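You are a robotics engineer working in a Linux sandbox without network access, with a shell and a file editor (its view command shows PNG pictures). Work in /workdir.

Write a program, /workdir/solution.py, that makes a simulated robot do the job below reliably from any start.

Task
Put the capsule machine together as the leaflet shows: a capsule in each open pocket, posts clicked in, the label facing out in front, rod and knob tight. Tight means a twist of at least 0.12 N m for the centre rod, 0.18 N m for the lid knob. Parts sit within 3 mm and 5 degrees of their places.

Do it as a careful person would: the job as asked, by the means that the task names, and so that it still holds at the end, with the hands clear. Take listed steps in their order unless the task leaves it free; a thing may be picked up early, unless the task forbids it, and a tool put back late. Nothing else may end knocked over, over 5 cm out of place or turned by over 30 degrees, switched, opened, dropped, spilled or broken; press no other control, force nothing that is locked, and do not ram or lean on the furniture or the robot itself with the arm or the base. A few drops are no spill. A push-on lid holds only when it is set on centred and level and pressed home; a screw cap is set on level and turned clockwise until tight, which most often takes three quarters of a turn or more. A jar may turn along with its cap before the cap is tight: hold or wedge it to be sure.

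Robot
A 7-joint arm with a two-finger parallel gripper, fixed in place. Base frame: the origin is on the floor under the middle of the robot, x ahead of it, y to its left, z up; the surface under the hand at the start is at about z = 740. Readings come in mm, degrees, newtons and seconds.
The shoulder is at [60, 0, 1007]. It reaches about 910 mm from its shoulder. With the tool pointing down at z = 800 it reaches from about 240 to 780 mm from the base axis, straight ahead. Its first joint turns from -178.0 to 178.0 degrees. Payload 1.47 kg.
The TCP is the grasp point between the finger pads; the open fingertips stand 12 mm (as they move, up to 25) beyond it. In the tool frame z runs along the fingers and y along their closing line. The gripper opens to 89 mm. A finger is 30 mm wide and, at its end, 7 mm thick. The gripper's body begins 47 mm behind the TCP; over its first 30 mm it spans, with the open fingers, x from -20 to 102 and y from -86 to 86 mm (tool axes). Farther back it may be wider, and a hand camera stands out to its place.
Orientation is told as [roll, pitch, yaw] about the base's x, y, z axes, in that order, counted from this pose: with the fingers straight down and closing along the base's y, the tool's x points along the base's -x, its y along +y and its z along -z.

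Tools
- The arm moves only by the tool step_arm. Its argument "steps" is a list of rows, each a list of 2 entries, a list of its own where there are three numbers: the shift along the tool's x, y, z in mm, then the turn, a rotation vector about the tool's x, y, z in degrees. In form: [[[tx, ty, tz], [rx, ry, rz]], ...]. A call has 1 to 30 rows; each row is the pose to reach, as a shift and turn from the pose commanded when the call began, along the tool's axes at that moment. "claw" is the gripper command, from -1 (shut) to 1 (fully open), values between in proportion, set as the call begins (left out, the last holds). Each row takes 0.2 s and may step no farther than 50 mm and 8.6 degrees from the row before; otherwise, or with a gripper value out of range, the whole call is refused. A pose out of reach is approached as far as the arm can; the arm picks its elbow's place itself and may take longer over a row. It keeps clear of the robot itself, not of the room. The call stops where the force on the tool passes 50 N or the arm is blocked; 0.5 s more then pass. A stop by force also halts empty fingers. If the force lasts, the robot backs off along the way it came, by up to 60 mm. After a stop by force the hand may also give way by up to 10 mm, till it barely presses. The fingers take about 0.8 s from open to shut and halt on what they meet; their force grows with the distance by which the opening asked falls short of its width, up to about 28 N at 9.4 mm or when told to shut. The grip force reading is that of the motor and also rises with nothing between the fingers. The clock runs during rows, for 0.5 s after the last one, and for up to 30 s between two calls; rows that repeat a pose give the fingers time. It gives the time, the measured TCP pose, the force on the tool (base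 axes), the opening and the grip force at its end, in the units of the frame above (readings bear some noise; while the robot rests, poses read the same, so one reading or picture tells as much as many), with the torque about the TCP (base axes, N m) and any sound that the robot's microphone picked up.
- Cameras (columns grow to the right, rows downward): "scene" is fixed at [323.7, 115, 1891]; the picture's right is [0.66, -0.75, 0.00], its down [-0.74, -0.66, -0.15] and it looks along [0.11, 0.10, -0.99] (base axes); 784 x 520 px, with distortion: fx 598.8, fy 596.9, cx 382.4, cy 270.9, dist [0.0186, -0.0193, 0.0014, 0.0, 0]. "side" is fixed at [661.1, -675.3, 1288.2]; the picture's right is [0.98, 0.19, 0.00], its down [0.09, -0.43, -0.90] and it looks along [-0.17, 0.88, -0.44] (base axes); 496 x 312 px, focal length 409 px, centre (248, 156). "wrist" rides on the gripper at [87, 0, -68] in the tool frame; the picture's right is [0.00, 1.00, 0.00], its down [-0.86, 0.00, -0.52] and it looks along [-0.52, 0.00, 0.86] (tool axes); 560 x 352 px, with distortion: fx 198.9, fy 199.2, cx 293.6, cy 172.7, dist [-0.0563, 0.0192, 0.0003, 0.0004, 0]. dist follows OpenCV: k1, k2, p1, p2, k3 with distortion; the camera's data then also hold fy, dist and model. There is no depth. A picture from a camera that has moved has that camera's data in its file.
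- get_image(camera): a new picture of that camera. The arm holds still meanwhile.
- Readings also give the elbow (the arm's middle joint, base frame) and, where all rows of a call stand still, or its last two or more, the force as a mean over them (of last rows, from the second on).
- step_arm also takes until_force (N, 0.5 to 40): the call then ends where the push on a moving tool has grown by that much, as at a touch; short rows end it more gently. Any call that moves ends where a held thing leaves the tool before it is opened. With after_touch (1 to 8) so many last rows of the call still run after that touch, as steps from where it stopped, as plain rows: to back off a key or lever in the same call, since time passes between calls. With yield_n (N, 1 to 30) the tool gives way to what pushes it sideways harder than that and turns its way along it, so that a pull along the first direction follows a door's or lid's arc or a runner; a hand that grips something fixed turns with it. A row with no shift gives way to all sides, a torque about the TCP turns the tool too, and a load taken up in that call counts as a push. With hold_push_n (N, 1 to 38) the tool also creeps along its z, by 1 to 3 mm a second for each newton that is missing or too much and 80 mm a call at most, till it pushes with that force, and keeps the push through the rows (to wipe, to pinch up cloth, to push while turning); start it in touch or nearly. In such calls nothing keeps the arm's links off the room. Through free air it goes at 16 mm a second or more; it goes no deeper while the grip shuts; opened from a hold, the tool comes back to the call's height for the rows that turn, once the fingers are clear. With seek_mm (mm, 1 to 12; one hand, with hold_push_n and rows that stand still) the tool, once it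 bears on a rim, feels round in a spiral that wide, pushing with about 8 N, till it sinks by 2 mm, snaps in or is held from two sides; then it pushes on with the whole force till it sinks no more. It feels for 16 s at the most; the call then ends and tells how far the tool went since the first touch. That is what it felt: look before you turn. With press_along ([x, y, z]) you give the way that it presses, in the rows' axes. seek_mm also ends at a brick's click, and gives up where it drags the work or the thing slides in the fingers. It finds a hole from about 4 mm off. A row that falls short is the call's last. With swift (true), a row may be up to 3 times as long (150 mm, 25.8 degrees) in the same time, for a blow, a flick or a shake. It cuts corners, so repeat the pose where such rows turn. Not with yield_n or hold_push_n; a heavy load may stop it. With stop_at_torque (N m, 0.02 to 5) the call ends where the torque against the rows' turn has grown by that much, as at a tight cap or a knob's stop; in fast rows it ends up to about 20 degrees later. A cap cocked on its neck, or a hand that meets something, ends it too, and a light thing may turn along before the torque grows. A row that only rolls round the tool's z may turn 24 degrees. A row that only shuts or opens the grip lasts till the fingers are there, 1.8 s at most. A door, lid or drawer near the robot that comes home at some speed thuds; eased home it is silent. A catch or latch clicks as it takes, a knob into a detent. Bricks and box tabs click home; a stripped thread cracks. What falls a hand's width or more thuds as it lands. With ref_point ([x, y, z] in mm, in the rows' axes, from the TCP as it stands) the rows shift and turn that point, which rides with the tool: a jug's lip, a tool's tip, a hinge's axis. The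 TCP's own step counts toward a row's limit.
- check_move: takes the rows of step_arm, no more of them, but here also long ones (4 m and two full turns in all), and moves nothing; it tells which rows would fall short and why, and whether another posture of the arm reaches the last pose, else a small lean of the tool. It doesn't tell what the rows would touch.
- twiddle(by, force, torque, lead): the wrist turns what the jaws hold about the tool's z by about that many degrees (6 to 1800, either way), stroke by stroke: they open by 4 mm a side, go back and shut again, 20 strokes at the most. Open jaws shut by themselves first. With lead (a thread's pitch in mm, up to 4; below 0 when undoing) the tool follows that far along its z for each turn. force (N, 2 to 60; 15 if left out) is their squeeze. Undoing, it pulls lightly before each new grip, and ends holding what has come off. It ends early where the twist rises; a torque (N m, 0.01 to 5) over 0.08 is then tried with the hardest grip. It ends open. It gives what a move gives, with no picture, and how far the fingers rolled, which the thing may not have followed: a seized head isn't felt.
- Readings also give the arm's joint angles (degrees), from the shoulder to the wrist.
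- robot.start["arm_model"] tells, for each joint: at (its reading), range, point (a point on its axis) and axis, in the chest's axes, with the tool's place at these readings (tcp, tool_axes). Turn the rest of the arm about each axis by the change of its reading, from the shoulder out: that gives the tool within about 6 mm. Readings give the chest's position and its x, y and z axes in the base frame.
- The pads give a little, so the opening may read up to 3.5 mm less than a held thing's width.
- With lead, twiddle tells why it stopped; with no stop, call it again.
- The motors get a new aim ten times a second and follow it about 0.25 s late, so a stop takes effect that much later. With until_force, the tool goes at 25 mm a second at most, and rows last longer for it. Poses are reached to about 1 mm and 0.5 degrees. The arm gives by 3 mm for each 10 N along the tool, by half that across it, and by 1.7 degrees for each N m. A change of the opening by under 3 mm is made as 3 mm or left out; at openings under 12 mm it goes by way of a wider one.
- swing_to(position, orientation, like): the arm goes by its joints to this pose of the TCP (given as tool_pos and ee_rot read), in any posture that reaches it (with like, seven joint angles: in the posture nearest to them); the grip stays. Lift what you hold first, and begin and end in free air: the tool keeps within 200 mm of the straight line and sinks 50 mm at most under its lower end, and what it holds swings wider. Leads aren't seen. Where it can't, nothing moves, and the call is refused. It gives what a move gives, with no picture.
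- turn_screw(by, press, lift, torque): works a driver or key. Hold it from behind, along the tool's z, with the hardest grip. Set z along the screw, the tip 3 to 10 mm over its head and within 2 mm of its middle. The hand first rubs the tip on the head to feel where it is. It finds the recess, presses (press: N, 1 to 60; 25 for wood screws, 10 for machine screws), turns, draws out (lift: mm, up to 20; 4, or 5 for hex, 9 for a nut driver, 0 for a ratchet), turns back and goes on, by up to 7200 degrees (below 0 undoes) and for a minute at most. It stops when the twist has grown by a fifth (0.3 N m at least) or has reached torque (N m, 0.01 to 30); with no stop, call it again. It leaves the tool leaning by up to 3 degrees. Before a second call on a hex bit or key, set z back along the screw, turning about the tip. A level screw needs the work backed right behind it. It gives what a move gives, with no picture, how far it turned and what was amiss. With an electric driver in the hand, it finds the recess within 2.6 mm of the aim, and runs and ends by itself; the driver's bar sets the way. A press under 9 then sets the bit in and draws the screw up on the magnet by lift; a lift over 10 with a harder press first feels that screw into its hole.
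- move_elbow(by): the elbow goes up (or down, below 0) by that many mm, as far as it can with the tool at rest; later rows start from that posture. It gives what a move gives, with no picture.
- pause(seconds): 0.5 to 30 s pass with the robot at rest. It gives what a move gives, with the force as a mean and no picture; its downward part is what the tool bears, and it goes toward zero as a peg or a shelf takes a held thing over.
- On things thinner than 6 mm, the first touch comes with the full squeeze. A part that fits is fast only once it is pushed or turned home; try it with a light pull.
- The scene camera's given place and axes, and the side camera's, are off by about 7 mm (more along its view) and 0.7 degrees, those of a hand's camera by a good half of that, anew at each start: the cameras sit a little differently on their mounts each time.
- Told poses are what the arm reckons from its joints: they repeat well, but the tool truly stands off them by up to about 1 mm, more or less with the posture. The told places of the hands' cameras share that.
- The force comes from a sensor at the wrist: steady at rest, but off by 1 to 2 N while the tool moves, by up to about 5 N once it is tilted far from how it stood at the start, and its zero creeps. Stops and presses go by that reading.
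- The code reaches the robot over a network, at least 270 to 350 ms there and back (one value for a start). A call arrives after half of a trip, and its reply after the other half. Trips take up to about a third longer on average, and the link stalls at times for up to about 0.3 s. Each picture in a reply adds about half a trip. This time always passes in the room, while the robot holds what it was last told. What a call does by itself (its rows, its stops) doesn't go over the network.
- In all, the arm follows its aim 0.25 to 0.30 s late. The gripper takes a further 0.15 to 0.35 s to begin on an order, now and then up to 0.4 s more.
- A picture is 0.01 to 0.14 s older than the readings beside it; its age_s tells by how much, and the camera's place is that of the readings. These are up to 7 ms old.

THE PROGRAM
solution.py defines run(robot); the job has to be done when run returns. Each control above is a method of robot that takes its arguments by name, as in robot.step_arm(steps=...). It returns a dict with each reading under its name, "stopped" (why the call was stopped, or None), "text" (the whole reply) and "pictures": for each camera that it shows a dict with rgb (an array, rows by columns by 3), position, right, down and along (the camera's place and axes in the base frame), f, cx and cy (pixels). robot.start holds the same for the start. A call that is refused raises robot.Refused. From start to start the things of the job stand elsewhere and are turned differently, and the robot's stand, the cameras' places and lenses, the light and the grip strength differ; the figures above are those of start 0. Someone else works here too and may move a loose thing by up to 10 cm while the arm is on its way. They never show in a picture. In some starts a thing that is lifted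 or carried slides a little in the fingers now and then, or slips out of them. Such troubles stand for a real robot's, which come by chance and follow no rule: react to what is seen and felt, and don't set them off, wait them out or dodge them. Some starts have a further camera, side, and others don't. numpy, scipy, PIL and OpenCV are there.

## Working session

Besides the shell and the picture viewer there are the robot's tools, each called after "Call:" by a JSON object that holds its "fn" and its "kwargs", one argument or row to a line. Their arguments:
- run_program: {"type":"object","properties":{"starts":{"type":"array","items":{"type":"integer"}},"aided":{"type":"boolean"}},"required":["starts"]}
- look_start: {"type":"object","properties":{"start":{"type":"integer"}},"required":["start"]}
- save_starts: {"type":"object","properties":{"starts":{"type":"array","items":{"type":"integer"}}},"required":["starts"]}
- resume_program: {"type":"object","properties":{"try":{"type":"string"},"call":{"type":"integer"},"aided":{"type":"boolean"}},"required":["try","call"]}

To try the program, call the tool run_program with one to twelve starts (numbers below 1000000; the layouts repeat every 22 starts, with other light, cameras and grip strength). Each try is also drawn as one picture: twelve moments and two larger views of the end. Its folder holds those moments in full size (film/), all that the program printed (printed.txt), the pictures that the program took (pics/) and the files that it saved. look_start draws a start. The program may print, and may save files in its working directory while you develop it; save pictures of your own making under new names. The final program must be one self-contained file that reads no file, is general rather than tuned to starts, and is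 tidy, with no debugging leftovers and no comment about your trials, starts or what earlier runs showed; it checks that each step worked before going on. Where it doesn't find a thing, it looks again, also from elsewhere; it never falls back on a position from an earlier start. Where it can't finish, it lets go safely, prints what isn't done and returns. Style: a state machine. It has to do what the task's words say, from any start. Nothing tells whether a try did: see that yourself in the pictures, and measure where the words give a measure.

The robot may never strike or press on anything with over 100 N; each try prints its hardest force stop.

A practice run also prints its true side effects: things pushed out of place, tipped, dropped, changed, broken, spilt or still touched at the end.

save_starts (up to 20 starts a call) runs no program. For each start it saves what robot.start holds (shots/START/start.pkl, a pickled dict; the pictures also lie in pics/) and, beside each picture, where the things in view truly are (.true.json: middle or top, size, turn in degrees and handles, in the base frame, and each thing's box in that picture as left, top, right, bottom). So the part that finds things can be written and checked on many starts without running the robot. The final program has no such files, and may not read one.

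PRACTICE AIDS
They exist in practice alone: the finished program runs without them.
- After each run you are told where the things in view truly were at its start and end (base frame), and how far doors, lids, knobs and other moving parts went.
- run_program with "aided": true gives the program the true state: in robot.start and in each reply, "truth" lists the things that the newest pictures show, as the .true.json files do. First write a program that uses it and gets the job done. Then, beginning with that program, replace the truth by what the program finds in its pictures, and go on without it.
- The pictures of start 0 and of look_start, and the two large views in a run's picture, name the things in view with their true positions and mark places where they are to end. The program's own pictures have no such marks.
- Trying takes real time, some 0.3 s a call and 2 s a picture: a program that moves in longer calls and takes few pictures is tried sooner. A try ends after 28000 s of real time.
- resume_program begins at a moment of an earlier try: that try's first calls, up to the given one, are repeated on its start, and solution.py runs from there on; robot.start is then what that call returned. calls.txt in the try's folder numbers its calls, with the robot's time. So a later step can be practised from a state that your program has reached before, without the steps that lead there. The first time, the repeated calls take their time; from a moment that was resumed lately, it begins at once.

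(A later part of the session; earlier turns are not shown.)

```bash
cd /workdir && ls dev dev/src runs | head -150 && wc -l dev/src/*.py && cat dev/src/1_geom.py dev/src/2_models.py
```

```text
dev:
b0.py
build.py
cal0.npy
cam.py
crop.py
debug.py
ed.py
ev.py
kin.py
leaflet.png
lg.sh
lg2.sh
lib0.py
m1.py
m2.py
m3.py
m4.py
m5.py
m6.py
m7.py
m8.py
meas.py
mont.py
ov.py
p0.pkl
sr.py
src
src_v1
src_v2
t1.py
t2.py
t3.py
t4.py
t5.py
t6.py
t7.py
truth.py
x1.py
x2.py

dev/src:
1_geom.py
2_models.py
3_vision.py
4_find.py
5_arm.py
6_plan.py
7_job.py

runs:
002_start1
004_start0
005_start0
006_start0
007_start0
008_start22
008_start23
008_start24
008_start25
008_start26
008_start27
008_start28
008_start29
008_start30
008_start31
008_start32
009_start0
010_start0
010_start1
010_start2
010_start3
011_start2
012_start2
013_start2
014_start0
015_start10
015_start11
015_start12
015_start13
015_start15
015_start18
015_start4
015_start5
015_start6
015_start7
015_start8
015_start9
016_start9
    93 dev/src/1_geom.py
   226 dev/src/2_models.py
   346 dev/src/3_vision.py
   227 dev/src/4_find.py
   233 dev/src/5_arm.py
   195 dev/src/6_plan.py
   763 dev/src/7_job.py
  2083 total
"""Assembles the capsule machine as its leaflet shows.

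Parts are found by fitting outline models to pictures of the hand camera, which is first
calibrated on the machine body. A state machine then takes each part through
find, grasp, carry, insert and check. Units are mm, degrees and newtons; poses are 4 x 4 matrices.
"""
import copy
import itertools
import warnings
from functools import cached_property, lru_cache

import cv2
import numpy as np
from scipy.spatial.transform import Rotation

TABLE = 740.0
UP = np.array([0.0, 0.0, 1.0])


# ---------------------------------------------------------------- poses

def frame(x=0.0, y=0.0, z=0.0, yaw=0.0, pitch=0.0, roll=0.0):
    pose = np.eye(4)
    pose[:3, :3] = Rotation.from_euler("xyz", [roll, pitch, yaw], degrees=True).as_matrix()
    pose[:3, 3] = x, y, z
    return pose


def twist(values):
    """The pose for a shift and a rotation vector."""
    pose = np.eye(4)
    pose[:3, :3] = cv2.Rodrigues(np.radians(np.asarray(values[3:6], float)))[0]
    pose[:3, 3] = values[:3]
    return pose


def inverse(pose):
    return np.linalg.inv(pose)


def carry(pose, points):
    return np.asarray(points, float) @ pose[:3, :3].T + pose[:3, 3]


def shifted(pose, shift):
    pose = pose.copy()
    pose[:len(shift), 3] += shift
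    return pose


def turn_of(pose):
    return Rotation.from_matrix(pose[:3, :3]).as_rotvec(degrees=True)


def angles_of(pose):
    with warnings.catch_warnings():
        warnings.simplefilter("ignore")    # with the hand level, roll and yaw are not unique
        return Rotation.from_matrix(pose[:3, :3]).as_euler("xyz", degrees=True).tolist()


def yaw_of(pose):
    return np.degrees(np.arctan2(pose[1, 0], pose[0, 0]))


def tilt_of(pose):
    return np.degrees(np.arccos(np.clip(pose[2, 2], -1, 1)))


def gap(a, b):
    """Distance and angle between two poses."""
    return np.linalg.norm(a[:3, 3] - b[:3, 3]), np.linalg.norm(turn_of(inverse(a) @ b))


def between(a, b, step, turn):
    """Poses on the straight way from a to b, no farther apart than step and turn."""
    distance, angle = gap(a, b)
    count = max(1, int(np.ceil(max(distance / step, angle / turn))))
    change = inverse(a) @ b
    values = np.r_[change[:3, 3], turn_of(change)]
    return [a @ twist(values * (i + 1) / count) for i in range(count)]


def unit(vectors):
    return vectors / (np.linalg.norm(vectors, axis=-1, keepdims=True) + 1e-12)


def heading(angle):
    return np.array([np.cos(np.radians(angle)), np.sin(np.radians(angle)), 0.0])


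POINT_DOWN = frame(pitch=180)


# ---------------------------------------------------------------- shapes
# An edge sample is a point, a direction, a radius and a side. Where the radius is not zero, the
# sample stands for the outline of a round thing, which lies that far beside the point. Where the
# side is not zero, it counts only from where its upright face is hidden (1) or shows (-1).

def line(a, b, radius=0.0, pitch=2.5):
    a, b = np.array(a, float), np.array(b, float)
    count = max(2, int(np.linalg.norm(b - a) / pitch))
    points = a + np.linspace(0, 1, count + 2)[1:-1, None] * (b - a)
    return np.c_[points, np.tile([*unit(b - a), radius, 0], (count, 1))]


def outline(corners, z, pitch=2.5):
    sides = zip(corners, [*corners[1:], corners[0]])
    return np.vstack([line([*a, z], [*b, z], pitch=pitch) for a, b in sides])


def uprights(corners, z0, z1, pitch=2.5):
    return np.vstack([line([*c, z0], [*c, z1], pitch=pitch) for c in corners])


def oblong(half_x, half_y, x=0.0, y=0.0):
    return [(x - half_x, y - half_y), (x + half_x, y - half_y),
            (x + half_x, y + half_y), (x - half_x, y + half_y)]


def ring(radius, z, x=0.0, y=0.0):
    """A circle; a radius below zero makes it the edge of a hole."""
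    a = np.linspace(0, 2 * np.pi, max(12, int(2.5 * abs(radius))), endpoint=False)
    return np.c_[x + radius * np.cos(a), y + radius * np.sin(a), z + 0 * a,
                 -np.sin(a), np.cos(a), np.zeros((len(a), 3))]


def shaft(radius, z0, z1, x=0.0, y=0.0):
    return np.vstack([line((x, y, z0), (x, y, z1), side * radius) for side in (-1, 1)])


def ball(radius, z):
    return ring(0, z) + [0, 0, 0, 0, 0, 0, radius, 0]


def plate(edges, thickness):
    """The upper and lower edges of a plate, each only where it is the plate's silhouette."""
    return np.vstack([edges + [0, 0, 0, 0, 0, 0, 0, 1], edges + [0, 0, -thickness, 0, 0, 0, 0, -1]])


def box(half_x, half_y, z0, z1, x=0.0, y=0.0):
    return [x, y, (z0 + z1) / 2, half_x, half_y, (z1 - z0) / 2, 0]


def drum(radius, z0, z1, x=0.0, y=0.0):
    return [x, y, (z0 + z1) / 2, radius, radius, (z1 - z0) / 2, 1]


class Shape:
    """What a thing looks like (edges, points of given colours) and the room that it takes."""

    def __init__(self, solids, edges=(), paints=None, symmetry=1, flanks=(), opaque=None):
        self.solids = np.array(solids, float)
        self.opaque = self.solids[:opaque]    # the others are clear
        self.edges = np.vstack([np.zeros((0, 8)), *edges])
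        self.all_edges = np.vstack([self.edges, *flanks])    # with those that matter once it has tipped over
        self.paints = {colour: np.vstack(points)[:, :3] for colour, points in (paints or {}).items()}
        self.symmetry = symmetry    # look-alike turns about z; 0 for a round thing
        low = (self.solids[:, :3] - self.solids[:, 3:6]).min(0)
        high = (self.solids[:, :3] + self.solids[:, 3:6]).max(0)
        self.middle, self.radius = (low + high) / 2, np.linalg.norm(high - low) / 2
        self.height = high[2]

    def distance(self, points):
        """Signed distance from points in the shape's own frame to its solids."""
        nearest = np.full(points.shape[:-1], np.inf)
        for x, y, z, half_x, half_y, half_z, is_round in self.solids:
            dx, dy = abs(points[..., 0] - x), abs(points[..., 1] - y)
            dz = abs(points[..., 2] - z) - half_z
            dx, dy = (np.hypot(dx, dy) - half_x, -half_y) if is_round else (dx - half_x, dy - half_y)
            outside = np.sqrt(sum(np.maximum(d, 0) ** 2 for d in (dx, dy, dz)))
            within = np.minimum(np.maximum(np.maximum(dx, dy), dz), 0)
            nearest = np.minimum(nearest, outside + within)
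        return nearest

    def hides(self, points, eye):
        """Which points the solids hide from an eye, all in the shape's own frame."""
        hidden, rays = np.zeros(len(points), bool), unit(eye - points) + 1e-9
        for solid in self.opaque:
            start, half = points - solid[:3], solid[3:6] - 0.25
            enter, leave = np.sort([(-half - start) / rays, (half - start) / rays], axis=0)
            if solid[6]:
                speed = (rays[:, :2] ** 2).sum(1)
                closest = -(start * rays)[:, :2].sum(1) / speed
                chord = np.sqrt(np.maximum(closest ** 2 + (half[0] ** 2 - (start[:, :2] ** 2).sum(1)) / speed, 0))
                enter[:, :2], leave[:, :2] = (closest - chord)[:, None], (closest + chord)[:, None]
            hidden |= np.maximum(enter.max(1), 1.5) < leave.min(1)
        return hidden

    def drawn_as(self, *edges):
        other = copy.copy(self)
        other.edges = other.all_edges = np.vstack(edges)
        return other

    @cached_property
    def skin(self):
        """Points on the solids' surfaces, for clearance checks."""
        clouds = []
        for solid in self.solids:
            axes = [np.linspace(-1, 1, min(9, int(half / 4) + 2)) for half in solid[3:6]]
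            cube = np.array(list(itertools.product(*axes)))
            cube = cube[abs(cube).max(1) == 1]
            if solid[6]:
                cube[:, :2] = unit(cube[:, :2]) * abs(cube[:, :2]).max(1, keepdims=True)
            clouds.append(solid[:3] + cube * solid[3:6])
        return np.vstack(clouds)


SOCKETS = oblong(71, 71)
POCKETS = [(36, 0), (0, 36), (-36, 0), (0, -36)]
RIM = [(-54, -80), (-54, -61), (-61, -61), (-61, 61), (61, 61), (61, -61), (-6, -61),
       (-6, -80), (80, -80), (80, 80), (-80, 80), (-80, -80)]
MECHANISM_TOP = [(-30, -12.4), (30, -12.4), (30, -8.3), (23.5, -8.3), (23.5, 12.4),
                 (-23.5, 12.4), (-23.5, -8.3), (-30, -8.3)]
BRUSH_PLATE = [(19, -57), (19, 57), (4.4, 57), (-18.8, 20), (-18.8, -20), (4.4, -57)]
ROD_SLOT = frame(-87.4, -58, 8)
POST_SLOTS = [frame(x, y, 10) for x, y in oblong(27.5, 27.5, -85.2, 22.5)]
PANE_SLOTS = [frame(62.5, y, 8) for y in (-57, -19, 19, 57)]
SLOT_EDGES = [*[outline(oblong(5.7, 5.7, *slot[:2, 3]), 22) for slot in POST_SLOTS],
              *[outline(oblong(67, 2.1, *slot[:2, 3]), 22, 5) for slot in PANE_SLOTS]]
PANE_LEAN = 4.0
LABEL = np.array(list(itertools.product(range(-52, 53, 4), [-1.5], (69, 77, 85))))

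BODY = Shape(
    [box(80, 9.5, 0, 100, y=70.5), box(9.5, 80, 0, 100, x=70.5), box(9.5, 80, 0, 100, x=-70.5),
     box(43, 9.5, 0, 100, 37, -70.5), box(13, 9.5, 0, 100, -67, -70.5),
     box(80, 9.5, 0, 50, y=-70.5), drum(8, 0, 76), box(16, 38, 0, 50, 32, -23)],
    [outline(RIM, 100, 4), *[outline(oblong(5.5, 5.5, *s), 100) for s in SOCKETS]],
    {"red": [outline(oblong(70, 70), 100, 12)]}, symmetry=4,
    flanks=[outline(oblong(80, 80), 0, 4), uprights([*oblong(80, 80), *oblong(61, 61)], 0, 100, 4)])
DRAWER = Shape(
    [box(19.2, 38.4, 0, 31), box(15.8, 3, 0, 75)],
    [outline(oblong(15.8, 3), 75, 1.5), plate(outline(oblong(19.2, 38.4), 31), 31),
     uprights(oblong(15.8, 3), 40, 75, 5)],
    {"black": [outline(oblong(14, 32), 31, 8), line((-14, 0, 75), (14, 0, 75))]}, symmetry=2,
    flanks=[uprights(oblong(19.2, 38.4), 0, 31)])
MECHANISM = Shape(
    [box(23.5, 12.4, 8, 58), box(30, 2.05, 0, 58, y=-10.35), box(28.5, 1.95, 0, 45, y=14.35),
     box(19.7, 5.7, 22, 30, y=-22.3), box(8, 2.1, 18, 34, y=-14.5)],
    [outline(MECHANISM_TOP, 58, 2), outline(oblong(19.7, 5.7, y=-22.3), 30, 3)],
    {"pale": [outline(oblong(20, 9), 58, 5), line((-16, -23, 30), (16, -23, 30), pitch=4)]},
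    flanks=[uprights(oblong(30, 2.05, y=-10.35), 0, 58, 3), outline(oblong(30, 2.05, y=-10.35), 0, 3),
            uprights([(-23.5, 12.4), (23.5, 12.4)], 45, 58), uprights([(-28.5, 16.3), (28.5, 16.3)], 0, 44),
            *[line((-28.5, 16.3, z), (28.5, 16.3, z)) for z in (0, 44)]])
DECK = Shape(
    [box(60, 60, 0, 5), box(10, 10, 0, 24), box(8.5, 8.5, 0, 28),
     drum(3, 0, 18, 50, 50), drum(3, 0, 18, 50, -50)],
    [plate(outline(oblong(60, 60), 5, 3), 5), plate(ring(-17.2, 5, 36), 5), ring(4.2, 28)],
    {"pale": [outline(oblong(56, 56), 5, 14), *[ring(8, 5, *p) for p in POCKETS[1:]]]})
WHEEL = Shape(
    [drum(57, 0, 10.2), box(14.5, 14.5, 0, 30)],
    [plate(ring(57, 10.2)[::2], 10.2), *[plate(ring(-16.9, 10.2, *p), 10.2) for p in POCKETS],
     outline(oblong(14.5, 14.5), 30, 4), outline(oblong(10.5, 10.5), 30)],
    {"blue": [ring(2, 10, *c) for c in oblong(30, 30)]}, symmetry=4)
BRUSH = Shape(
    [*[box(7.3 + 2.32 * k, 57 - 7.4 * k, 16, 19.4, x=11.7 - 2.32 * k) for k in range(6)],
     box(3, 17.7, 16, 38, x=2), drum(6.5, 0, 19, 12, 50), drum(6.5, 0, 19, 12, -50)],
    [plate(outline(BRUSH_PLATE, 19.4), 3.5), outline(oblong(3, 17.7, x=2), 38, 2),
     uprights(oblong(3, 17.7, x=2), 21, 38, 4), shaft(6.5, 0, 15, 12, 50), shaft(6.5, 0, 15, 12, -50)],
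    {"yellow": [outline([(16, -53), (16, 53), (6, 53), (-15, 19), (-15, -19), (6, -53)], 19.4, 8),
                line((2, -16, 37), (2, 16, 37), pitch=5)]})
STAND = Shape(
    [box(58.8, 27.4, 0, 8), box(25, 20, 0, 20), box(3, 16, 0, 20, x=50), box(3, 16, 0, 20, x=-50)],
    [outline(oblong(58.8, 27.4), 8, 4)], {"wood": [outline(oblong(55, 24), 8, 10)]}, symmetry=2,
    flanks=[outline(oblong(58.8, 27.4), 0, 4)])
CAPSULE = Shape(
    [drum(15.5, 0, 12), drum(14.5, 0, 22), drum(11.5, 0, 28), drum(6, 0, 32)],
    [ring(15.5, 12), ring(15.5, 0.5), ball(10.7, 20)],
    {"pink": [ring(3, 24), ring(6, 21)]}, symmetry=0, flanks=[shaft(15.5, 0, 12)], opaque=1)
ROD = Shape(
    [drum(3.5, 0, 160), drum(11, 58, 77.5)],
    [shaft(3.5, 82, 144), shaft(3.8, 146, 160), ring(11, 77.5), ring(3.5, 160), shaft(3.5, 2, 56),
     shaft(11, 58, 77.5)], symmetry=0, flanks=[ring(11, 58), ring(3.5, 0)])
POST = Shape(
    [box(8.5, 8.5, 12, 112), box(5, 5, 0, 12)],
    [outline(oblong(2.3, 2.3, *c), 112) for c in oblong(5.8, 5.8)], symmetry=4,
    flanks=[uprights([*oblong(9, 9), *oblong(9, 2), *oblong(2, 9)], 14, 106, 8),
            outline(oblong(9, 9), 11, 2), uprights(oblong(5, 5), 0, 12), outline(oblong(4.5, 4.5), 0)])
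PANE = Shape(
    [box(66, 1.5, 0, 99)],
    [outline(oblong(66, 1.55), 99, 4), uprights([(-66, 0), (66, 0)], 20, 99, 6)], symmetry=2,
    flanks=[outline(oblong(66, 1.55), 0, 4), uprights([(-66, 0), (66, 0)], 0, 99, 3)], opaque=0)
LID = Shape(
    [box(84.5, 84.5, 0, 12), drum(20, 0, 26)],
    [plate(outline(oblong(84.4, 84.4), 11.8, 5), 11.8), ring(20, 26), ring(5.2, 26)],
    {"red": [outline(oblong(78, 78), 12, 20), outline(oblong(45, 45), 12, 20)]}, symmetry=4)
KNOB = Shape(
    [drum(14, 0, 18.5), drum(10.6, 0, 22.3)],
    [ring(10.6, 22.3), ring(14, 18.5)], {"pale": [ring(4, 22.3), ring(8, 22.3)]}, symmetry=0,
    flanks=[ring(14, 0), ring(4, 0), shaft(14, 0, 18.5)])
RACK = Shape(
    [box(142.5, 80, 0, 22), drum(10.5, 0, 50, -87.4, -58)],
    [outline(oblong(142.5, 80), 22, 5)], {"wood": [outline(oblong(135, 73), 22, 20)]}, symmetry=2,
    flanks=[*SLOT_EDGES, outline(oblong(142.5, 80), 0, 5), ring(10, 50, -87.4, -58), shaft(10, 22, 50, -87.4, -58)])
LEAFLET = Shape(
    [box(210, 90 - 4.6 * k, 0, 16 * k, y=90 + 4.6 * k) for k in range(1, 17)],
    [line((-210, 0, 5), (210, 0, 5), pitch=8),
     *[line((x, 0, 5), (x, 110, 196), pitch=6) for x in (-210, 210)]],
    {"pale": [line((-200, 3, 11), (200, 3, 11), pitch=20)]})
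SLOTTED_RACK = RACK.drawn_as(RACK.edges, *SLOT_EDGES)


def tip_length(opening):
    """How far the fingertips stand beyond the TCP: they swing forward as they shut."""
    return np.interp(opening, [0, 8, 22, 33, 44, 67, 89], [24.4, 24.8, 25, 24.6, 23.4, 19.3, 12])


def fingers(opening):
    tip, pad = tip_length(opening), opening / 2
    layers = [(pad, pad + 7, tip - 17, tip), (pad, pad + 11.5, tip - 33, tip - 17),
              (pad, pad + 18, tip - 45, tip - 33), (pad * 0.8, pad * 0.8 + 36, -36, tip - 45),
              (pad * 0.6, pad * 0.6 + 54, -47, -36)]
    return [box(15, (outer - inner) / 2, z0, z1, y=side * (outer + inner) / 2)
            for inner, outer, z0, z1 in layers for side in (-1, 1)]


@lru_cache(maxsize=64)
def hand(opening):
    """Fingers, gripper body and camera in the tool's frame."""
    return Shape([*fingers(opening), box(32, 60 + 0.3 * opening, -150, -47), box(38, 30, -125, -47, x=66)])
```

```bash
cd /workdir && cat dev/src/3_vision.py dev/src/4_find.py
```

```text
# ---------------------------------------------------------------- pictures

TABLE_TINT = np.array([0.83, 1.0, 0.93], np.float32)
DIRECTIONS = 8


class Camera:
    """Holds the correction between a camera's told place and its true one."""

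    def __init__(self, mount=None):
        self.mount = mount
        self.correction = np.eye(4)


class Picture:
    def __init__(self, data, camera, opening=None):
        self.camera, self.opening = camera, opening
        self.told = np.eye(4)
        self.told[:3] = np.c_[data["right"], data["down"], data["along"], data["position"]]
        self.focal = np.array([data["f"], data.get("fy", data["f"])], float)
        self.centre = np.array([data["cx"], data["cy"]], float) - 0.5
        self.dist = np.array(data.get("dist", np.zeros(5)), float)
        rgb = cv2.GaussianBlur(np.asarray(data["rgb"], np.float32), (0, 0), 0.6)
        green = (rgb[..., 1] > 1.08 * rgb[..., 0] + 2) & (rgb[..., 1] > 0.97 * rgb[..., 2])
        table = np.median(rgb[green], axis=0) if green.mean() > 0.02 else 120 * TABLE_TINT
        self.rgb = rgb * (TABLE_TINT / table).astype(np.float32)    # the table's green becomes 1

    @property
    def pose(self):
        return self.told @ self.camera.correction

    @property
    def tool(self):
        return self.told @ inverse(self.camera.mount)

    def pixels(self, points):
        """Where points in the camera's frame show."""
        depth = np.maximum(points[..., 2], 5)
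        x, y = np.clip(points[..., 0] / depth, -3, 3), np.clip(points[..., 1] / depth, -3, 3)
        k1, k2, p1, p2, _ = self.dist
        r = x * x + y * y
        grow = 1 + r * (k1 + r * k2)
        return np.stack([x * grow + 2 * p1 * x * y + p2 * (r + 2 * x * x),
                         y * grow + 2 * p2 * x * y + p1 * (r + 2 * y * y)], -1) * self.focal + self.centre

    def project(self, points):
        return self.pixels(carry(inverse(self.pose), points))

    def on_level(self, pixels, z):
        """The points at height z that show at these pixels."""
        flat = (np.reshape(pixels, (-1, 1, 2)) - self.centre) / self.focal
        flat = cv2.undistortPoints(flat, np.eye(3), self.dist)[:, 0]
        rays = np.c_[flat, np.ones(len(flat))] @ self.pose[:3, :3].T
        eye = self.pose[:3, 3]
        return eye + rays * ((z - eye[2]) / np.minimum(rays[:, 2:], -1e-3))

    @cached_property
    def clear(self):
        """1 where the picture is not hidden by the hand."""
        mask = np.zeros(self.rgb.shape[:2], np.uint8)
        mask[4:-4, 4:-4] = 1
        if self.opening is not None:
            mask[-28:] = 0
            to_camera = inverse(self.camera.mount @ self.camera.correction)
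            cube = np.array(list(itertools.product((-1, 1), repeat=3)))
            for solid in np.array(fingers(self.opening)):
                corners = self.pixels(carry(to_camera, solid[:3] + cube * (solid[3:6] + 0.8)))
                cv2.fillConvexPoly(mask, cv2.convexHull(np.round(corners).astype(np.int32)), 0)
        return mask

    @cached_property
    def colours(self):
        hue, sat, value = cv2.split(cv2.cvtColor(cv2.GaussianBlur(self.rgb, (0, 0), 0.7), cv2.COLOR_RGB2HSV))
        green = (hue > 100) & (hue < 190) & (sat > 0.09)
        masks = {
            "green": green & (sat < 0.4) & (value > 0.3),
            "red": ((hue < 14) | (hue > 345)) & (sat > 0.42),
            "pink": (hue > 295) & (hue < 352) & (sat > 0.14) & (sat < 0.62) & (value > 0.6),
            "wood": (hue > 20) & (hue < 50) & (sat > 0.2) & (sat < 0.66),
            "orange": (hue > 8) & (hue < 34) & (sat > 0.55),
            "yellow": (hue > 40) & (hue < 64) & (sat > 0.55),
            "straw": (hue > 47) & (hue < 80) & (sat > 0.22) & (sat <= 0.55),
            "blue": (hue > 200) & (hue < 245) & (sat > 0.35) & (value > 0.3),
            "black": (value < 0.28) | ((value < 0.7) & (sat < 0.3) & ~green),
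            "pale": (sat < 0.14) & (value > 0.65) & ~green,
        }
        return {name: mask.astype(np.uint8) for name, mask in masks.items()}

    @cached_property
    def edge_maps(self):
        """Edge strength from 0 to 1, one map for each direction of the edge's normal."""
        gx, gy = (cv2.Sobel(self.rgb, cv2.CV_32F, *order, scale=1 / 8) for order in ((1, 0), (0, 1)))
        total = np.sqrt((gx * gx + gy * gy).sum(2)) + 1e-6
        maps = []
        for k in range(DIRECTIONS):
            nx, ny, _ = heading(180 * k / DIRECTIONS).astype(np.float32)
            share = np.linalg.norm(gx * nx + gy * ny, axis=2) / total
            maps.append(share ** 8 * total ** 2 / (total ** 2 + 0.06 ** 2))
        return np.array(maps)

    def lookup(self, image, pixels, *layer):
        height, width = self.clear.shape
        u = np.clip(pixels[..., 0] + 0.5, 0, width - 1).astype(int)
        v = np.clip(pixels[..., 1] + 0.5, 0, height - 1).astype(int)
        return image[(*layer, v, u)]

    def blobs(self, colour, z, smallest, largest):
        """Middles, at height z, of the patches of a colour whose area in mm^2 is within bounds."""
        mask = cv2.morphologyEx(self.colours[colour] & self.clear, cv2.MORPH_OPEN, np.ones((3, 3)))
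        count, _, stats, middles = cv2.connectedComponentsWithStats(mask)
        found = []
        for i in range(1, count):
            a, b, c = self.on_level(middles[i] + [[0, 0], [1, 0], [0, 1]], z)
            if smallest < stats[i, cv2.CC_STAT_AREA] * abs(np.cross(b - a, c - a)[2]) < largest:
                found.append(a)
        return found

    def nearest_edges(self, pixels, normals, reach):
        """Offset along each normal to the most likely edge, and that edge's strength."""
        offsets = np.arange(-reach - 1, reach + 1.01, 0.25)
        probes = (pixels[:, None] + offsets[:, None] * normals[:, None]).astype(np.float32)
        profile = cv2.remap(self.rgb, probes[..., 0], probes[..., 1], cv2.INTER_CUBIC)
        slope = np.linalg.norm(profile[:, 4:] - profile[:, :-4], axis=2)
        before, middle, after = slope[:, :-2], slope[:, 1:-1], slope[:, 2:]
        offsets = offsets[3:-3]
        peaks = middle * ((middle >= before) & (middle > after))
        best = (peaks * np.exp(-(offsets / reach) ** 2)).argmax(1)
        at = np.arange(len(best)), best
        bend = np.minimum(before[at] - 2 * middle[at] + after[at], -1e-9)
        return offsets[best] + np.clip(0.125 * (before[at] - after[at]) / bend, -0.2, 0.2), peaks[at]


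# ---------------------------------------------------------------- model fitting

WEAKEST_EDGE = 0.035
TIPPED = 15.0


def distance_to(points, things, limit=100.0):
    """Distance, up to a limit, from each point to the nearest of things, given as (shape, pose)."""
    nearest = np.full(points.shape[:-1], float(limit))
    for shape, pose in things:
        away = points - carry(pose, shape.middle)
        close = np.einsum("...i,...i", away, away) < (shape.radius + np.maximum(nearest, 0)) ** 2
        if close.any():
            nearest[close] = np.minimum(nearest[close], shape.distance(carry(inverse(pose), points[close])))
    return nearest


def in_sight(points, eye, things):
    seen = np.ones(len(points), bool)
    for shape, pose in things:
        back = inverse(pose)
        seen &= ~shape.hides(carry(back, points), carry(back, eye))
    return seen


def facing(edges, eye):
    """Which edge samples count for an eye, given in the shape's frame."""
    view = eye - edges[:, :3]
    return edges[:, 7] * view[..., 2] * (view[..., 0] * edges[:, 4] - view[..., 1] * edges[:, 3]) <= 0


def thinned(rows, limit):
    return rows[np.linspace(0, len(rows) - 1, min(limit, len(rows))).astype(int)]


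def visible_edges(picture, shape, pose, others=(), every=False):
    """Points and directions, in the shape's frame, of the edge samples that face the camera."""
    eye = carry(inverse(pose), picture.pose[:3, 3])
    edges = shape.all_edges if every or tilt_of(pose) > TIPPED else shape.edges
    edges = edges[facing(edges, eye)]
    points = edges[:, :3] + edges[:, 6:7] * unit(np.cross(edges[:, 3:6], edges[:, :3] - eye))
    seen = in_sight(carry(pose, points), picture.pose[:3, 3], [(shape, pose), *others])
    return points[seen], edges[seen, 3:6]


def outline_in(picture, to_camera, points, directions):
    """Pixels and normals of edge samples."""
    pixels = picture.pixels(carry(to_camera, points))
    along = unit(picture.pixels(carry(to_camera, points + 0.1 * directions)) - pixels)
    return pixels, along[:, ::-1] * [-1, 1]


def fit_edges(views, to_cameras, spread, reaches):
    """Finds the values that lay the edge samples of views on the pictures' edges.

    views lists (picture, points, directions); to_cameras(values) gives for each view the pose of
    its samples in the camera; spread tells how far from zero each value is expected to be.
    Returns the values and the share of samples that lie on an edge."""
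    spread = np.array(spread, float)
    free = np.flatnonzero(spread)
    values, support = np.zeros(len(spread)), 0.0
    for reach in reaches:
        poses = to_cameras(values)
        nudged = [to_cameras(values + 0.01 * np.eye(len(values))[i]) for i in free]
        slopes, misses, strengths = [], [], []
        for k, (picture, points, directions) in enumerate(views):
            pixels, normals = outline_in(picture, poses[k], points, directions)
            shown = picture.lookup(picture.clear, pixels) > 0
            if not shown.any():
                continue
            points, pixels, normals = points[shown], pixels[shown], normals[shown]
            miss, strength = picture.nearest_edges(pixels, normals, reach)
            moves = [((picture.pixels(carry(n[k], points)) - pixels) * normals).sum(1) for n in nudged]
            slopes.append(np.transpose(moves) / 0.01)
            misses.append(miss)
            strengths.append(strength)
        if sum(map(len, misses)) < 8:
            return values, 0.0
        slope, miss, strength = np.vstack(slopes), np.concatenate(misses), np.concatenate(strengths)
        trust = np.clip(strength / WEAKEST_EDGE - 0.7, 0, 2)
        step = np.zeros(len(free))
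        for scale in (reach, reach / 2, reach / 4, reach / 4):
            weight = trust / (1 + ((miss - slope @ step) / scale) ** 2)
            stiffness = slope.T @ (slope * weight[:, None]) + np.diag(spread[free] ** -2)
            step = np.linalg.solve(stiffness, slope.T @ (weight * miss) - values[free] / spread[free] ** 2)
        values[free] += step
        support = np.mean((abs(miss - slope @ step) < 0.7) & (strength > WEAKEST_EDGE))
    return values, support


def refine(pictures, shape, pose, spread=(5, 5, 0, 0, 0, 5), others=(), axes=None, reaches=(3, 2, 1.5, 1.2)):
    """Fits a thing's pose, letting it shift along and turn about axes (the base's if left out)."""
    if axes is None:
        axes = frame(*carry(pose, [0, 0, shape.middle[2]]))
    views = [(p, *visible_edges(p, shape, pose, others)) for p in pictures]
    cameras, rest = [inverse(p.pose) @ axes for p in pictures], inverse(axes) @ pose
    values, support = fit_edges(views, lambda v: [c @ twist(v) @ rest for c in cameras], spread, reaches)
    return axes @ twist(values) @ rest, support


def colour_share(pictures, shape, pose, others=()):
    """The share of a thing's painted points that show their colour."""
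    hits = []
    for picture, (colour, points) in itertools.product(pictures, shape.paints.items()):
        points = carry(pose, points)
        pixels = picture.project(points[in_sight(points, picture.pose[:3, 3], others)])
        hits.extend(picture.lookup(picture.colours[colour], pixels[picture.lookup(picture.clear, pixels) > 0]))
    return np.mean(hits) if len(hits) > 6 else float(not shape.paints)


def search(picture, shape, poses, span, keep=3, plane=np.eye(3)[:2]):
    """Slides each pose by up to span within plane and returns those that match the picture best."""
    middle = carry(poses[0], [0, 0, shape.height])
    pixel = 1 / np.linalg.norm(picture.project(middle + plane) - picture.project(middle), axis=1).max()
    count = int(np.clip(span / (1.5 * pixel), 1, 10))
    steps = np.linspace(-span, span, 2 * count + 1)
    shifts = np.array(list(itertools.product(steps, steps))) @ plane
    moves = (shifts @ picture.pose[:3, :3])[:, None].astype(np.float32)

    def score(image, points, *layer):
        pixels = picture.pixels(points.astype(np.float32) + moves)
        shown = picture.lookup(picture.clear, pixels) > 0
        return np.where(shown, picture.lookup(image, pixels, *layer), 0.3).mean(1)

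    ranked = []
    for pose in poses:
        to_camera = inverse(picture.pose) @ pose
        points, directions = (thinned(rows, 100) for rows in visible_edges(picture, shape, pose))
        if len(points) < 6:
            continue
        normals = outline_in(picture, to_camera, points, directions)[1]
        layer = np.round(np.arctan2(normals[:, 1], normals[:, 0]) / np.pi * DIRECTIONS).astype(int)
        total = score(picture.edge_maps, carry(to_camera, points), layer % DIRECTIONS)
        for colour, painted in shape.paints.items():
            total += 0.6 * score(picture.colours[colour], carry(to_camera, painted))
        ranked.append((total.max(), shifted(pose, shifts[total.argmax()])))
    ranked.sort(key=lambda entry: -entry[0])
    return [pose for _, pose in ranked[:keep]]


def locate(pictures, shape, poses, span, spread=(5, 5, 0, 0, 0, 5), others=(), keep=3):
    """The best fit near any of poses, searched in the first picture, and its quality from 0 to 1."""
    best = poses[0], 0.0
    for start in search(pictures[0], shape, poses, span, keep):
        pose, quality = refine(pictures, shape, start, spread, others)
        quality *= min(1.0, 0.15 + colour_share(pictures, shape, pose, others))
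        if quality > best[1]:
            best = pose, quality
    return best


def all_turns(shape, point, z=TABLE):
    """Upright poses at a point that cover every way a thing can be turned."""
    step = np.clip(500 / shape.radius, 3, 10)
    turns = np.arange(0, 360 / shape.symmetry, step) if shape.symmetry else [0]
    return [frame(point[0], point[1], z, turn) for turn in turns]


def by_view(pictures, point):
    """The pictures that show a point, those that look straightest down on it first."""
    around = np.asarray(point) + [[x, y, 0] for x, y in [(0, 0), *oblong(25, 25)]]

    def badness(picture):
        hidden = 1 - picture.lookup(picture.clear, picture.project(around)).mean()
        return hidden + unit(point - picture.pose[:3, 3])[2]
    return sorted((p for p in pictures if badness(p) < 0), key=badness)


def calibrate(pictures, body):
    """Fits the hand camera's correction along with the body's pose; returns that pose and the support."""
    camera = pictures[0].camera
    for reaches in ((12, 9, 6, 4), (3, 2, 1.5, 1.2, 1.2)):
        views = [(p, *visible_edges(p, BODY, body)) for p in pictures]
        cameras = [inverse(p.pose) @ body for p in pictures]
        values, support = fit_edges(views, lambda v: [inverse(twist(v)) @ c @ twist(v[6:]) for c in cameras],
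                                    (4, 4, 4, 0.4, 0.4, 0.4, 8, 8, 0, 0, 0, 3), reaches)
        camera.correction, body = camera.correction @ twist(values), body @ twist(values[6:])
        for picture in pictures:
            vars(picture).pop("clear", None)
    return body, support




def fit_in_hand(picture, shape, held, pinch, doubt):
    """A held part's pose in the tool's frame.

    One view tells little along its line of sight. So a move between the pads is believed only
    where it fits clearly better than none, and a slide downward most readily."""
    gripped, axes = picture.tool @ held, picture.tool @ pinch
    axes = axes @ frame(pitch=np.degrees(np.arctan2(axes[2, 0], axes[2, 2])))
    is_broad = shape in (MECHANISM, DECK, WHEEL, BRUSH, LID)
    crosswise = abs(shape.all_edges[:, 3:6] @ held[1, :3]) > 0.5
    drawn = shape if is_broad else shape.drawn_as(shape.all_edges[crosswise & (shape.all_edges[:, 6] == 0)])

    def fit(start, across, down, swing, cost):
        spread = (across, 0.5, down, 0.2, swing, 0.2 * bool(shape.symmetry))
        pose, quality = refine([picture], drawn, start, spread, axes=axes, reaches=(2, 1.5, 1.2))
        change = inverse(axes) @ pose @ inverse(gripped) @ axes
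        cost += abs(np.r_[change[[0, 2], 3], turn_of(change)[1]]) @ [0.02, 0.004, 0.008]
        return pose, quality - doubt * cost

    pose, worth = fit(gripped, 1, 0.5, 0.7, 0) if is_broad else fit(gripped, 0.3, 0.3, 0.1, 0)
    swung = [axes @ frame(pitch=pitch) @ inverse(axes) @ gripped for pitch in range(-30, 31)]
    fits = [fit(start, 0.3 + across, 2, swing, 0.03 + 0.12 * max(across, swing))
            for across, (starts, swing) in itertools.product((0, 1), (([gripped], 0.1), (swung, 1)))
            for start in search(picture, drawn, starts, 12, 4, (axes[:3, [0, 2]] * [across, 1]).T)]
    slid, slid_worth = max(fits, key=lambda entry: entry[1], default=(pose, 0))
    log(f"inhand q {worth:.2f} {show(inverse(axes) @ pose @ inverse(gripped) @ axes)} slid q {slid_worth:.2f} {show(inverse(axes) @ slid @ inverse(gripped) @ axes)} w {picture.opening}", [picture], [(shape, pose), (shape, slid)])  #D
    if shape is not PANE and slid_worth > max(worth, 0.45):
        return inverse(picture.tool) @ slid
    return inverse(picture.tool) @ pose if is_broad and worth > 0.55 else held


# ---------------------------------------------------------------- finding things on the table

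ON_TABLE = (5, 5, 0, 0, 0, 5)
ANY_WAY = (5, 5, 5, 8, 8, 8)
# The height and the least and greatest area of the patch of colour that gives a thing away.
PATCHES = {BODY: (80, 12000, 60000), RACK: (22, 12000, 70000), LID: (12, 9000, 40000),
           WHEEL: (10, 2500, 14000), DECK: (5, 5000, 19000), BRUSH: (19, 1000, 6000),
           STAND: (8, 500, 10000), DRAWER: (30, 1400, 8000), CAPSULE: (24, 80, 1100),
           MECHANISM: (52, 350, 4500), KNOB: (22, 120, 1300)}


def resting_poses(shape, point):
    """The ways in which a thing may lie at a point, and how far a fit may stray from them."""
    if shape is not BRUSH:
        return all_turns(shape, point), ON_TABLE
    leans = [frame(z=z, pitch=pitch) @ frame(z=-19) for z, pitch in ((15, -26), (22, 0), (19, 28))]
    return [pose @ lean for pose in all_turns(shape, point) for lean in leans], ANY_WAY


def table_outline(pictures):
    corners = []
    for picture in pictures:
        mask = cv2.morphologyEx(picture.colours["green"] & picture.clear, cv2.MORPH_OPEN, np.ones((7, 7)))
        for contour in cv2.findContours(mask, cv2.RETR_EXTERNAL, cv2.CHAIN_APPROX_SIMPLE)[0]:
            if cv2.contourArea(contour) > 0.02 * mask.size:
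                corners.extend(picture.on_level(contour, TABLE)[:, :2])
    return cv2.convexHull(np.array(corners, np.float32)) if corners else None


def inside(table, point):
    """How far a point lies within the table's edge."""
    return cv2.pointPolygonTest(table, (float(point[0]), float(point[1])), True)


def sightings(pictures, shape, table, others):
    """Poses and qualities of all that looks like a shape and is none of others, the best first."""
    height, smallest, largest = PATCHES[shape]
    seeds, found = [], []
    for picture in pictures:
        for seed in picture.blobs(next(iter(shape.paints)), TABLE + height, smallest, largest):
            ray = seed + np.arange(-12, 300, 4)[:, None] * unit(picture.pose[:3, 3] - seed)
            if inside(table, seed) > -15 and distance_to(ray, others).min() > 1:
                seeds.append((unit(seed - picture.pose[:3, 3])[2], seed))
    tried = []
    for _, seed in sorted(seeds, key=lambda entry: entry[0])[:12]:
        views = by_view(pictures, seed)
        if not views or any(np.linalg.norm((seed - point)[:2]) < near for point, near in tried):
            continue
        poses, spread = resting_poses(shape, seed)
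        span = 40 if shape is STAND else np.clip(0.25 * shape.radius, 8, 30)
        pose, quality = locate(views, shape, poses, span, spread, others, keep=8 if shape is BRUSH else 3)
        tried.append((seed, max(span / 2, 0.6 * shape.radius * (quality > 0.6))))
        found.append((pose, quality))
    distinct = []
    for pose, quality in sorted(found, key=lambda entry: -entry[1]):
        if all(gap(pose, other)[0] > 20 for other, _ in distinct):
            distinct.append((pose, quality))
    return distinct


def facing_front(pictures, body):
    """Of the body's four look-alike turns, the one with the notch in the front wall."""
    def mismatch(pose):
        notch = Shape(BODY.solids, [outline(oblong(24, 9.5, -30, -70.5), 100, 2)])
        along = abs(notch.edges[:, 3]) > 0.5
        supports = []
        for chosen in (along, ~along):
            part = Shape(BODY.solids, [notch.edges[chosen]])
            supports.append(refine(pictures, part, pose, (0.1, 0.1, 0, 0, 0, 0), reaches=(1.2,))[1])
        return supports[0] - supports[1]
    return min((body @ frame(yaw=turn) for turn in (0, 90, 180, 270)), key=mismatch)


def find_leaflet(pictures, table, shoulder):
    """The pose of the standing leaflet, from the long straight foot of its white sheet."""
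    best = None, 0.4
    for picture in pictures:
        mask = cv2.morphologyEx(picture.colours["pale"] & picture.clear, cv2.MORPH_CLOSE, np.ones((7, 7)))
        for contour in cv2.findContours(mask, cv2.RETR_LIST, cv2.CHAIN_APPROX_SIMPLE)[0]:
            corners = picture.on_level(cv2.approxPolyDP(contour, 3, True), TABLE + 5)
            for a, b in zip(corners, np.roll(corners, 1, 0)):
                if not 140 < np.linalg.norm(b - a) < 450 or min(inside(table, a), inside(table, b)) < 20:
                    continue
                if np.cross(b - a, a - shoulder)[2] < 0:
                    a, b = b, a
                along = unit(b - a)
                yaw = np.degrees(np.arctan2(along[1], along[0]))
                poses = [frame(*middle[:2], TABLE, yaw) for middle in (a + 210 * along, b - 210 * along)]
                views = [picture, *(p for p in pictures if p is not picture)]
                best = max(best, locate(views, LEAFLET, poses, 12), key=lambda entry: entry[1])
    return best[0]


def label_share(pictures, pane):
    """How much of the label's yellow shows on a pane's -y side, whichever way the pane leans."""
    shares = [0.0]
    for picture, lean in itertools.product(pictures, (-PANE_LEAN, PANE_LEAN)):
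        points = carry(pane @ frame(roll=lean), LABEL)
        if unit(picture.pose[:3, 3] - points.mean(0)) @ pane[:3, 1] < -0.25:
            yellow = picture.colours["yellow"] & picture.clear
            shares.append(picture.lookup(yellow, picture.project(points)).mean())
    return max(shares)


def label_match(pictures, pane):
    """How well the label shows where a pose has it: bright from the front and dull from behind."""
    total, points = 0.0, carry(pane, LABEL)
    for picture in pictures:
        front = -unit(picture.pose[:3, 3] - points.mean(0)) @ pane[:3, 1]
        bright, dull = (picture.lookup(picture.colours[colour] & picture.clear, picture.project(points)).mean()
                        for colour in ("yellow", "straw"))
        total += abs(front) * (bright + dull) + front * (3 * bright - dull)
    return total




# ---------------------------------------------------------------- finding a part that has fallen

def table_grid(table, pitch, margin):
    low, high = table.min((0, 1)), table.max((0, 1))
    points = itertools.product(np.arange(low[0], high[0], pitch), np.arange(low[1], high[1], pitch), [TABLE])
    return np.array([point for point in points if inside(table, point) > margin])


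def grounded(points, things):
    """Points moved up or down to the top of whatever stands there."""
    levels = TABLE + np.arange(208, -1, -2.0)
    columns = np.repeat(np.array(points, float)[:, None], len(levels), 1)
    columns[..., 2] = levels
    solid = distance_to(columns, [thing for thing in things if thing[0] not in (PANE, POST, ROD)], 1) <= 0
    solid[:, -1] = True
    return columns[np.arange(len(columns)), solid.argmax(1)]


def unexplained(picture, things, table):
    """1 where a picture shows neither the hand, the leaflet nor an edge of the table or of the things."""
    mask = picture.clear.copy()
    rim = carry(inverse(picture.pose), outline(list(table[:, 0]), TABLE, 1)[:, :3])
    for pixel in picture.pixels(rim[rim[:, 2] > 50]):
        cv2.circle(mask, np.round(pixel).astype(int).tolist(), 3, 0, -1)
    for shape, pose in things:
        if shape is LEAFLET:
            cv2.fillConvexPoly(mask, cv2.convexHull(picture.project(carry(pose, shape.skin)).astype(np.int32)), 0)
        points, directions = visible_edges(picture, shape, pose, every=True)
        ends = picture.project(carry(pose, points[:, None] + [[-2.5], [2.5]] * directions[:, None]))
        cv2.polylines(mask, list(np.round(ends).astype(np.int32)), False, 0, 2)
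    return mask


def match_scores(pictures, maps, shape, poses):
    """How well each of many poses matches the pictures' edge maps and colours."""
    edges, total = thinned(shape.all_edges, 60).astype(np.float32), 0.0
    for picture, image in zip(pictures, maps):
        to_camera = (inverse(picture.pose) @ poses).astype(np.float32)
        turns, shifts = to_camera[:, :3, :3].transpose(0, 2, 1), to_camera[:, None, :3, 3]
        points = edges[:, :3] @ turns + shifts
        normals = unit(np.cross(edges[:, 3:6] @ turns, points))
        layer = np.round(np.arctan2(normals[..., 1], normals[..., 0]) / np.pi * DIRECTIONS).astype(int)
        total += picture.lookup(image, picture.pixels(points + edges[:, 6:7] * normals), layer % DIRECTIONS).mean(1)
        for colour, painted in shape.paints.items():
            pixels = picture.pixels(thinned(painted, 10).astype(np.float32) @ turns + shifts)
            total += 0.3 / len(shape.paints) * picture.lookup(picture.colours[colour], pixels).mean(1)
    return total


def strewn(shape, seeds, random):
    """For each seed a pose that rests at its level, on a face or leaning on an edge."""
    count = len(seeds)
    angles = np.c_[random.uniform(0, 360, count), random.uniform(-45, 45, count) * random.integers(0, 2, count)]
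    faces = Rotation.create_group("O").as_matrix()[random.integers(0, 24, count)]
    turns = Rotation.from_euler("ZX", angles, degrees=True).as_matrix() @ faces
    poses = np.tile(np.eye(4), (count, 1, 1))
    poses[:, :3, :3] = turns
    poses[:, :3, 3] = seeds - (turns @ random.choice(shape.all_edges, count)[:, :3, None])[..., 0]
    poses[:, 2, 3] = seeds[:, 2] - (turns[:, 2] @ shape.skin.T).min(1)
    return poses


def jostled(shape, poses, size, random):
    """Poses moved at random so that their edges shift by about size; half of them stay level."""
    values = random.normal(0, size, (len(poses), 6)) * random.uniform(0.2, 1.2, (len(poses), 1))
    values[::2, 2:5] = 0
    moved = poses.copy()
    moved[:, :3, :3] = Rotation.from_rotvec(1.5 * values[:, 3:] / shape.radius).as_matrix() @ poses[:, :3, :3]
    moved[:, :3, 3] += values[:, :3] + (poses - moved)[:, :3, :3] @ shape.middle
    return moved


def hunt(pictures, shape, table, others, random):
    """Likely poses, the best first, of a part that may lie anywhere and in any way."""
    fresh = [np.where(unexplained(p, others, table), p.edge_maps, np.float32(0.12)) for p in pictures]

    @lru_cache(maxsize=1)
    def maps(size):
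        kernel = np.ones((2 * size - 1, 2 * size - 1))
        return [np.array([cv2.GaussianBlur(cv2.dilate(cv2.blur(layer, (2, 2)), kernel), (0, 0), 0.6 * size)
                          for layer in layers]) for layers in fresh]

    seeds = grounded(table_grid(table, 10, 15), others)
    odds = np.ones(len(seeds))
    for picture, layers in zip(pictures, fresh):
        signs = sum((picture.colours[colour] for colour in shape.paints), layers.max(0))
        odds *= 0.05 + picture.lookup(cv2.GaussianBlur(signs, (0, 0), 4), picture.project(seeds + 8 * UP))
    poses, scores = [], []
    for _ in range(20):
        poses.append(strewn(shape, random.choice(seeds, 4000, p=odds / odds.sum()), random))
        scores.append(match_scores(pictures, maps(3), shape, poses[-1]))
    poses, scores = np.concatenate(poses), np.concatenate(scores)
    for size, keep in ((3, 400), (3, 250), (2, 150), (2, 100), (2, 60), (1, 40), (1, 30), (1, 20), (1, 16)):
        poses = poses[np.argsort(-scores)[:8 * keep]]
        sunk = distance_to(np.array([carry(pose, thinned(shape.skin, 40)) for pose in poses]), others, 1).min(1)
        poses = poses[np.argsort(sunk < -3 * size, kind="stable")]
        cells = np.round(np.c_[(poses[:, :3, :3] @ shape.middle + poses[:, :3, 3]) / 20, 1.5 * poses[:, :3, 2]])
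        poses = poses[np.sort(np.unique(cells, axis=0, return_index=True)[1])[:keep]]
        for _ in range(2):
            brood = jostled(shape, np.repeat(poses, 24, 0), 1.6 * size, random)
            brood[::24] = poses
            scores = match_scores(pictures, maps(size), shape, brood).reshape(-1, 24)
            poses, scores = brood[24 * np.arange(len(poses)) + scores.argmax(1)], scores.max(1)
    return list(poses[np.argsort(-scores)])


def flips(shape, pose):
    """A pose and those turned half round about the part's middle."""
    middle = frame(*shape.middle)
    return [pose @ middle @ frame(yaw=yaw, roll=roll) @ inverse(middle) for roll in (0, 180) for yaw in (0, 180)]
```

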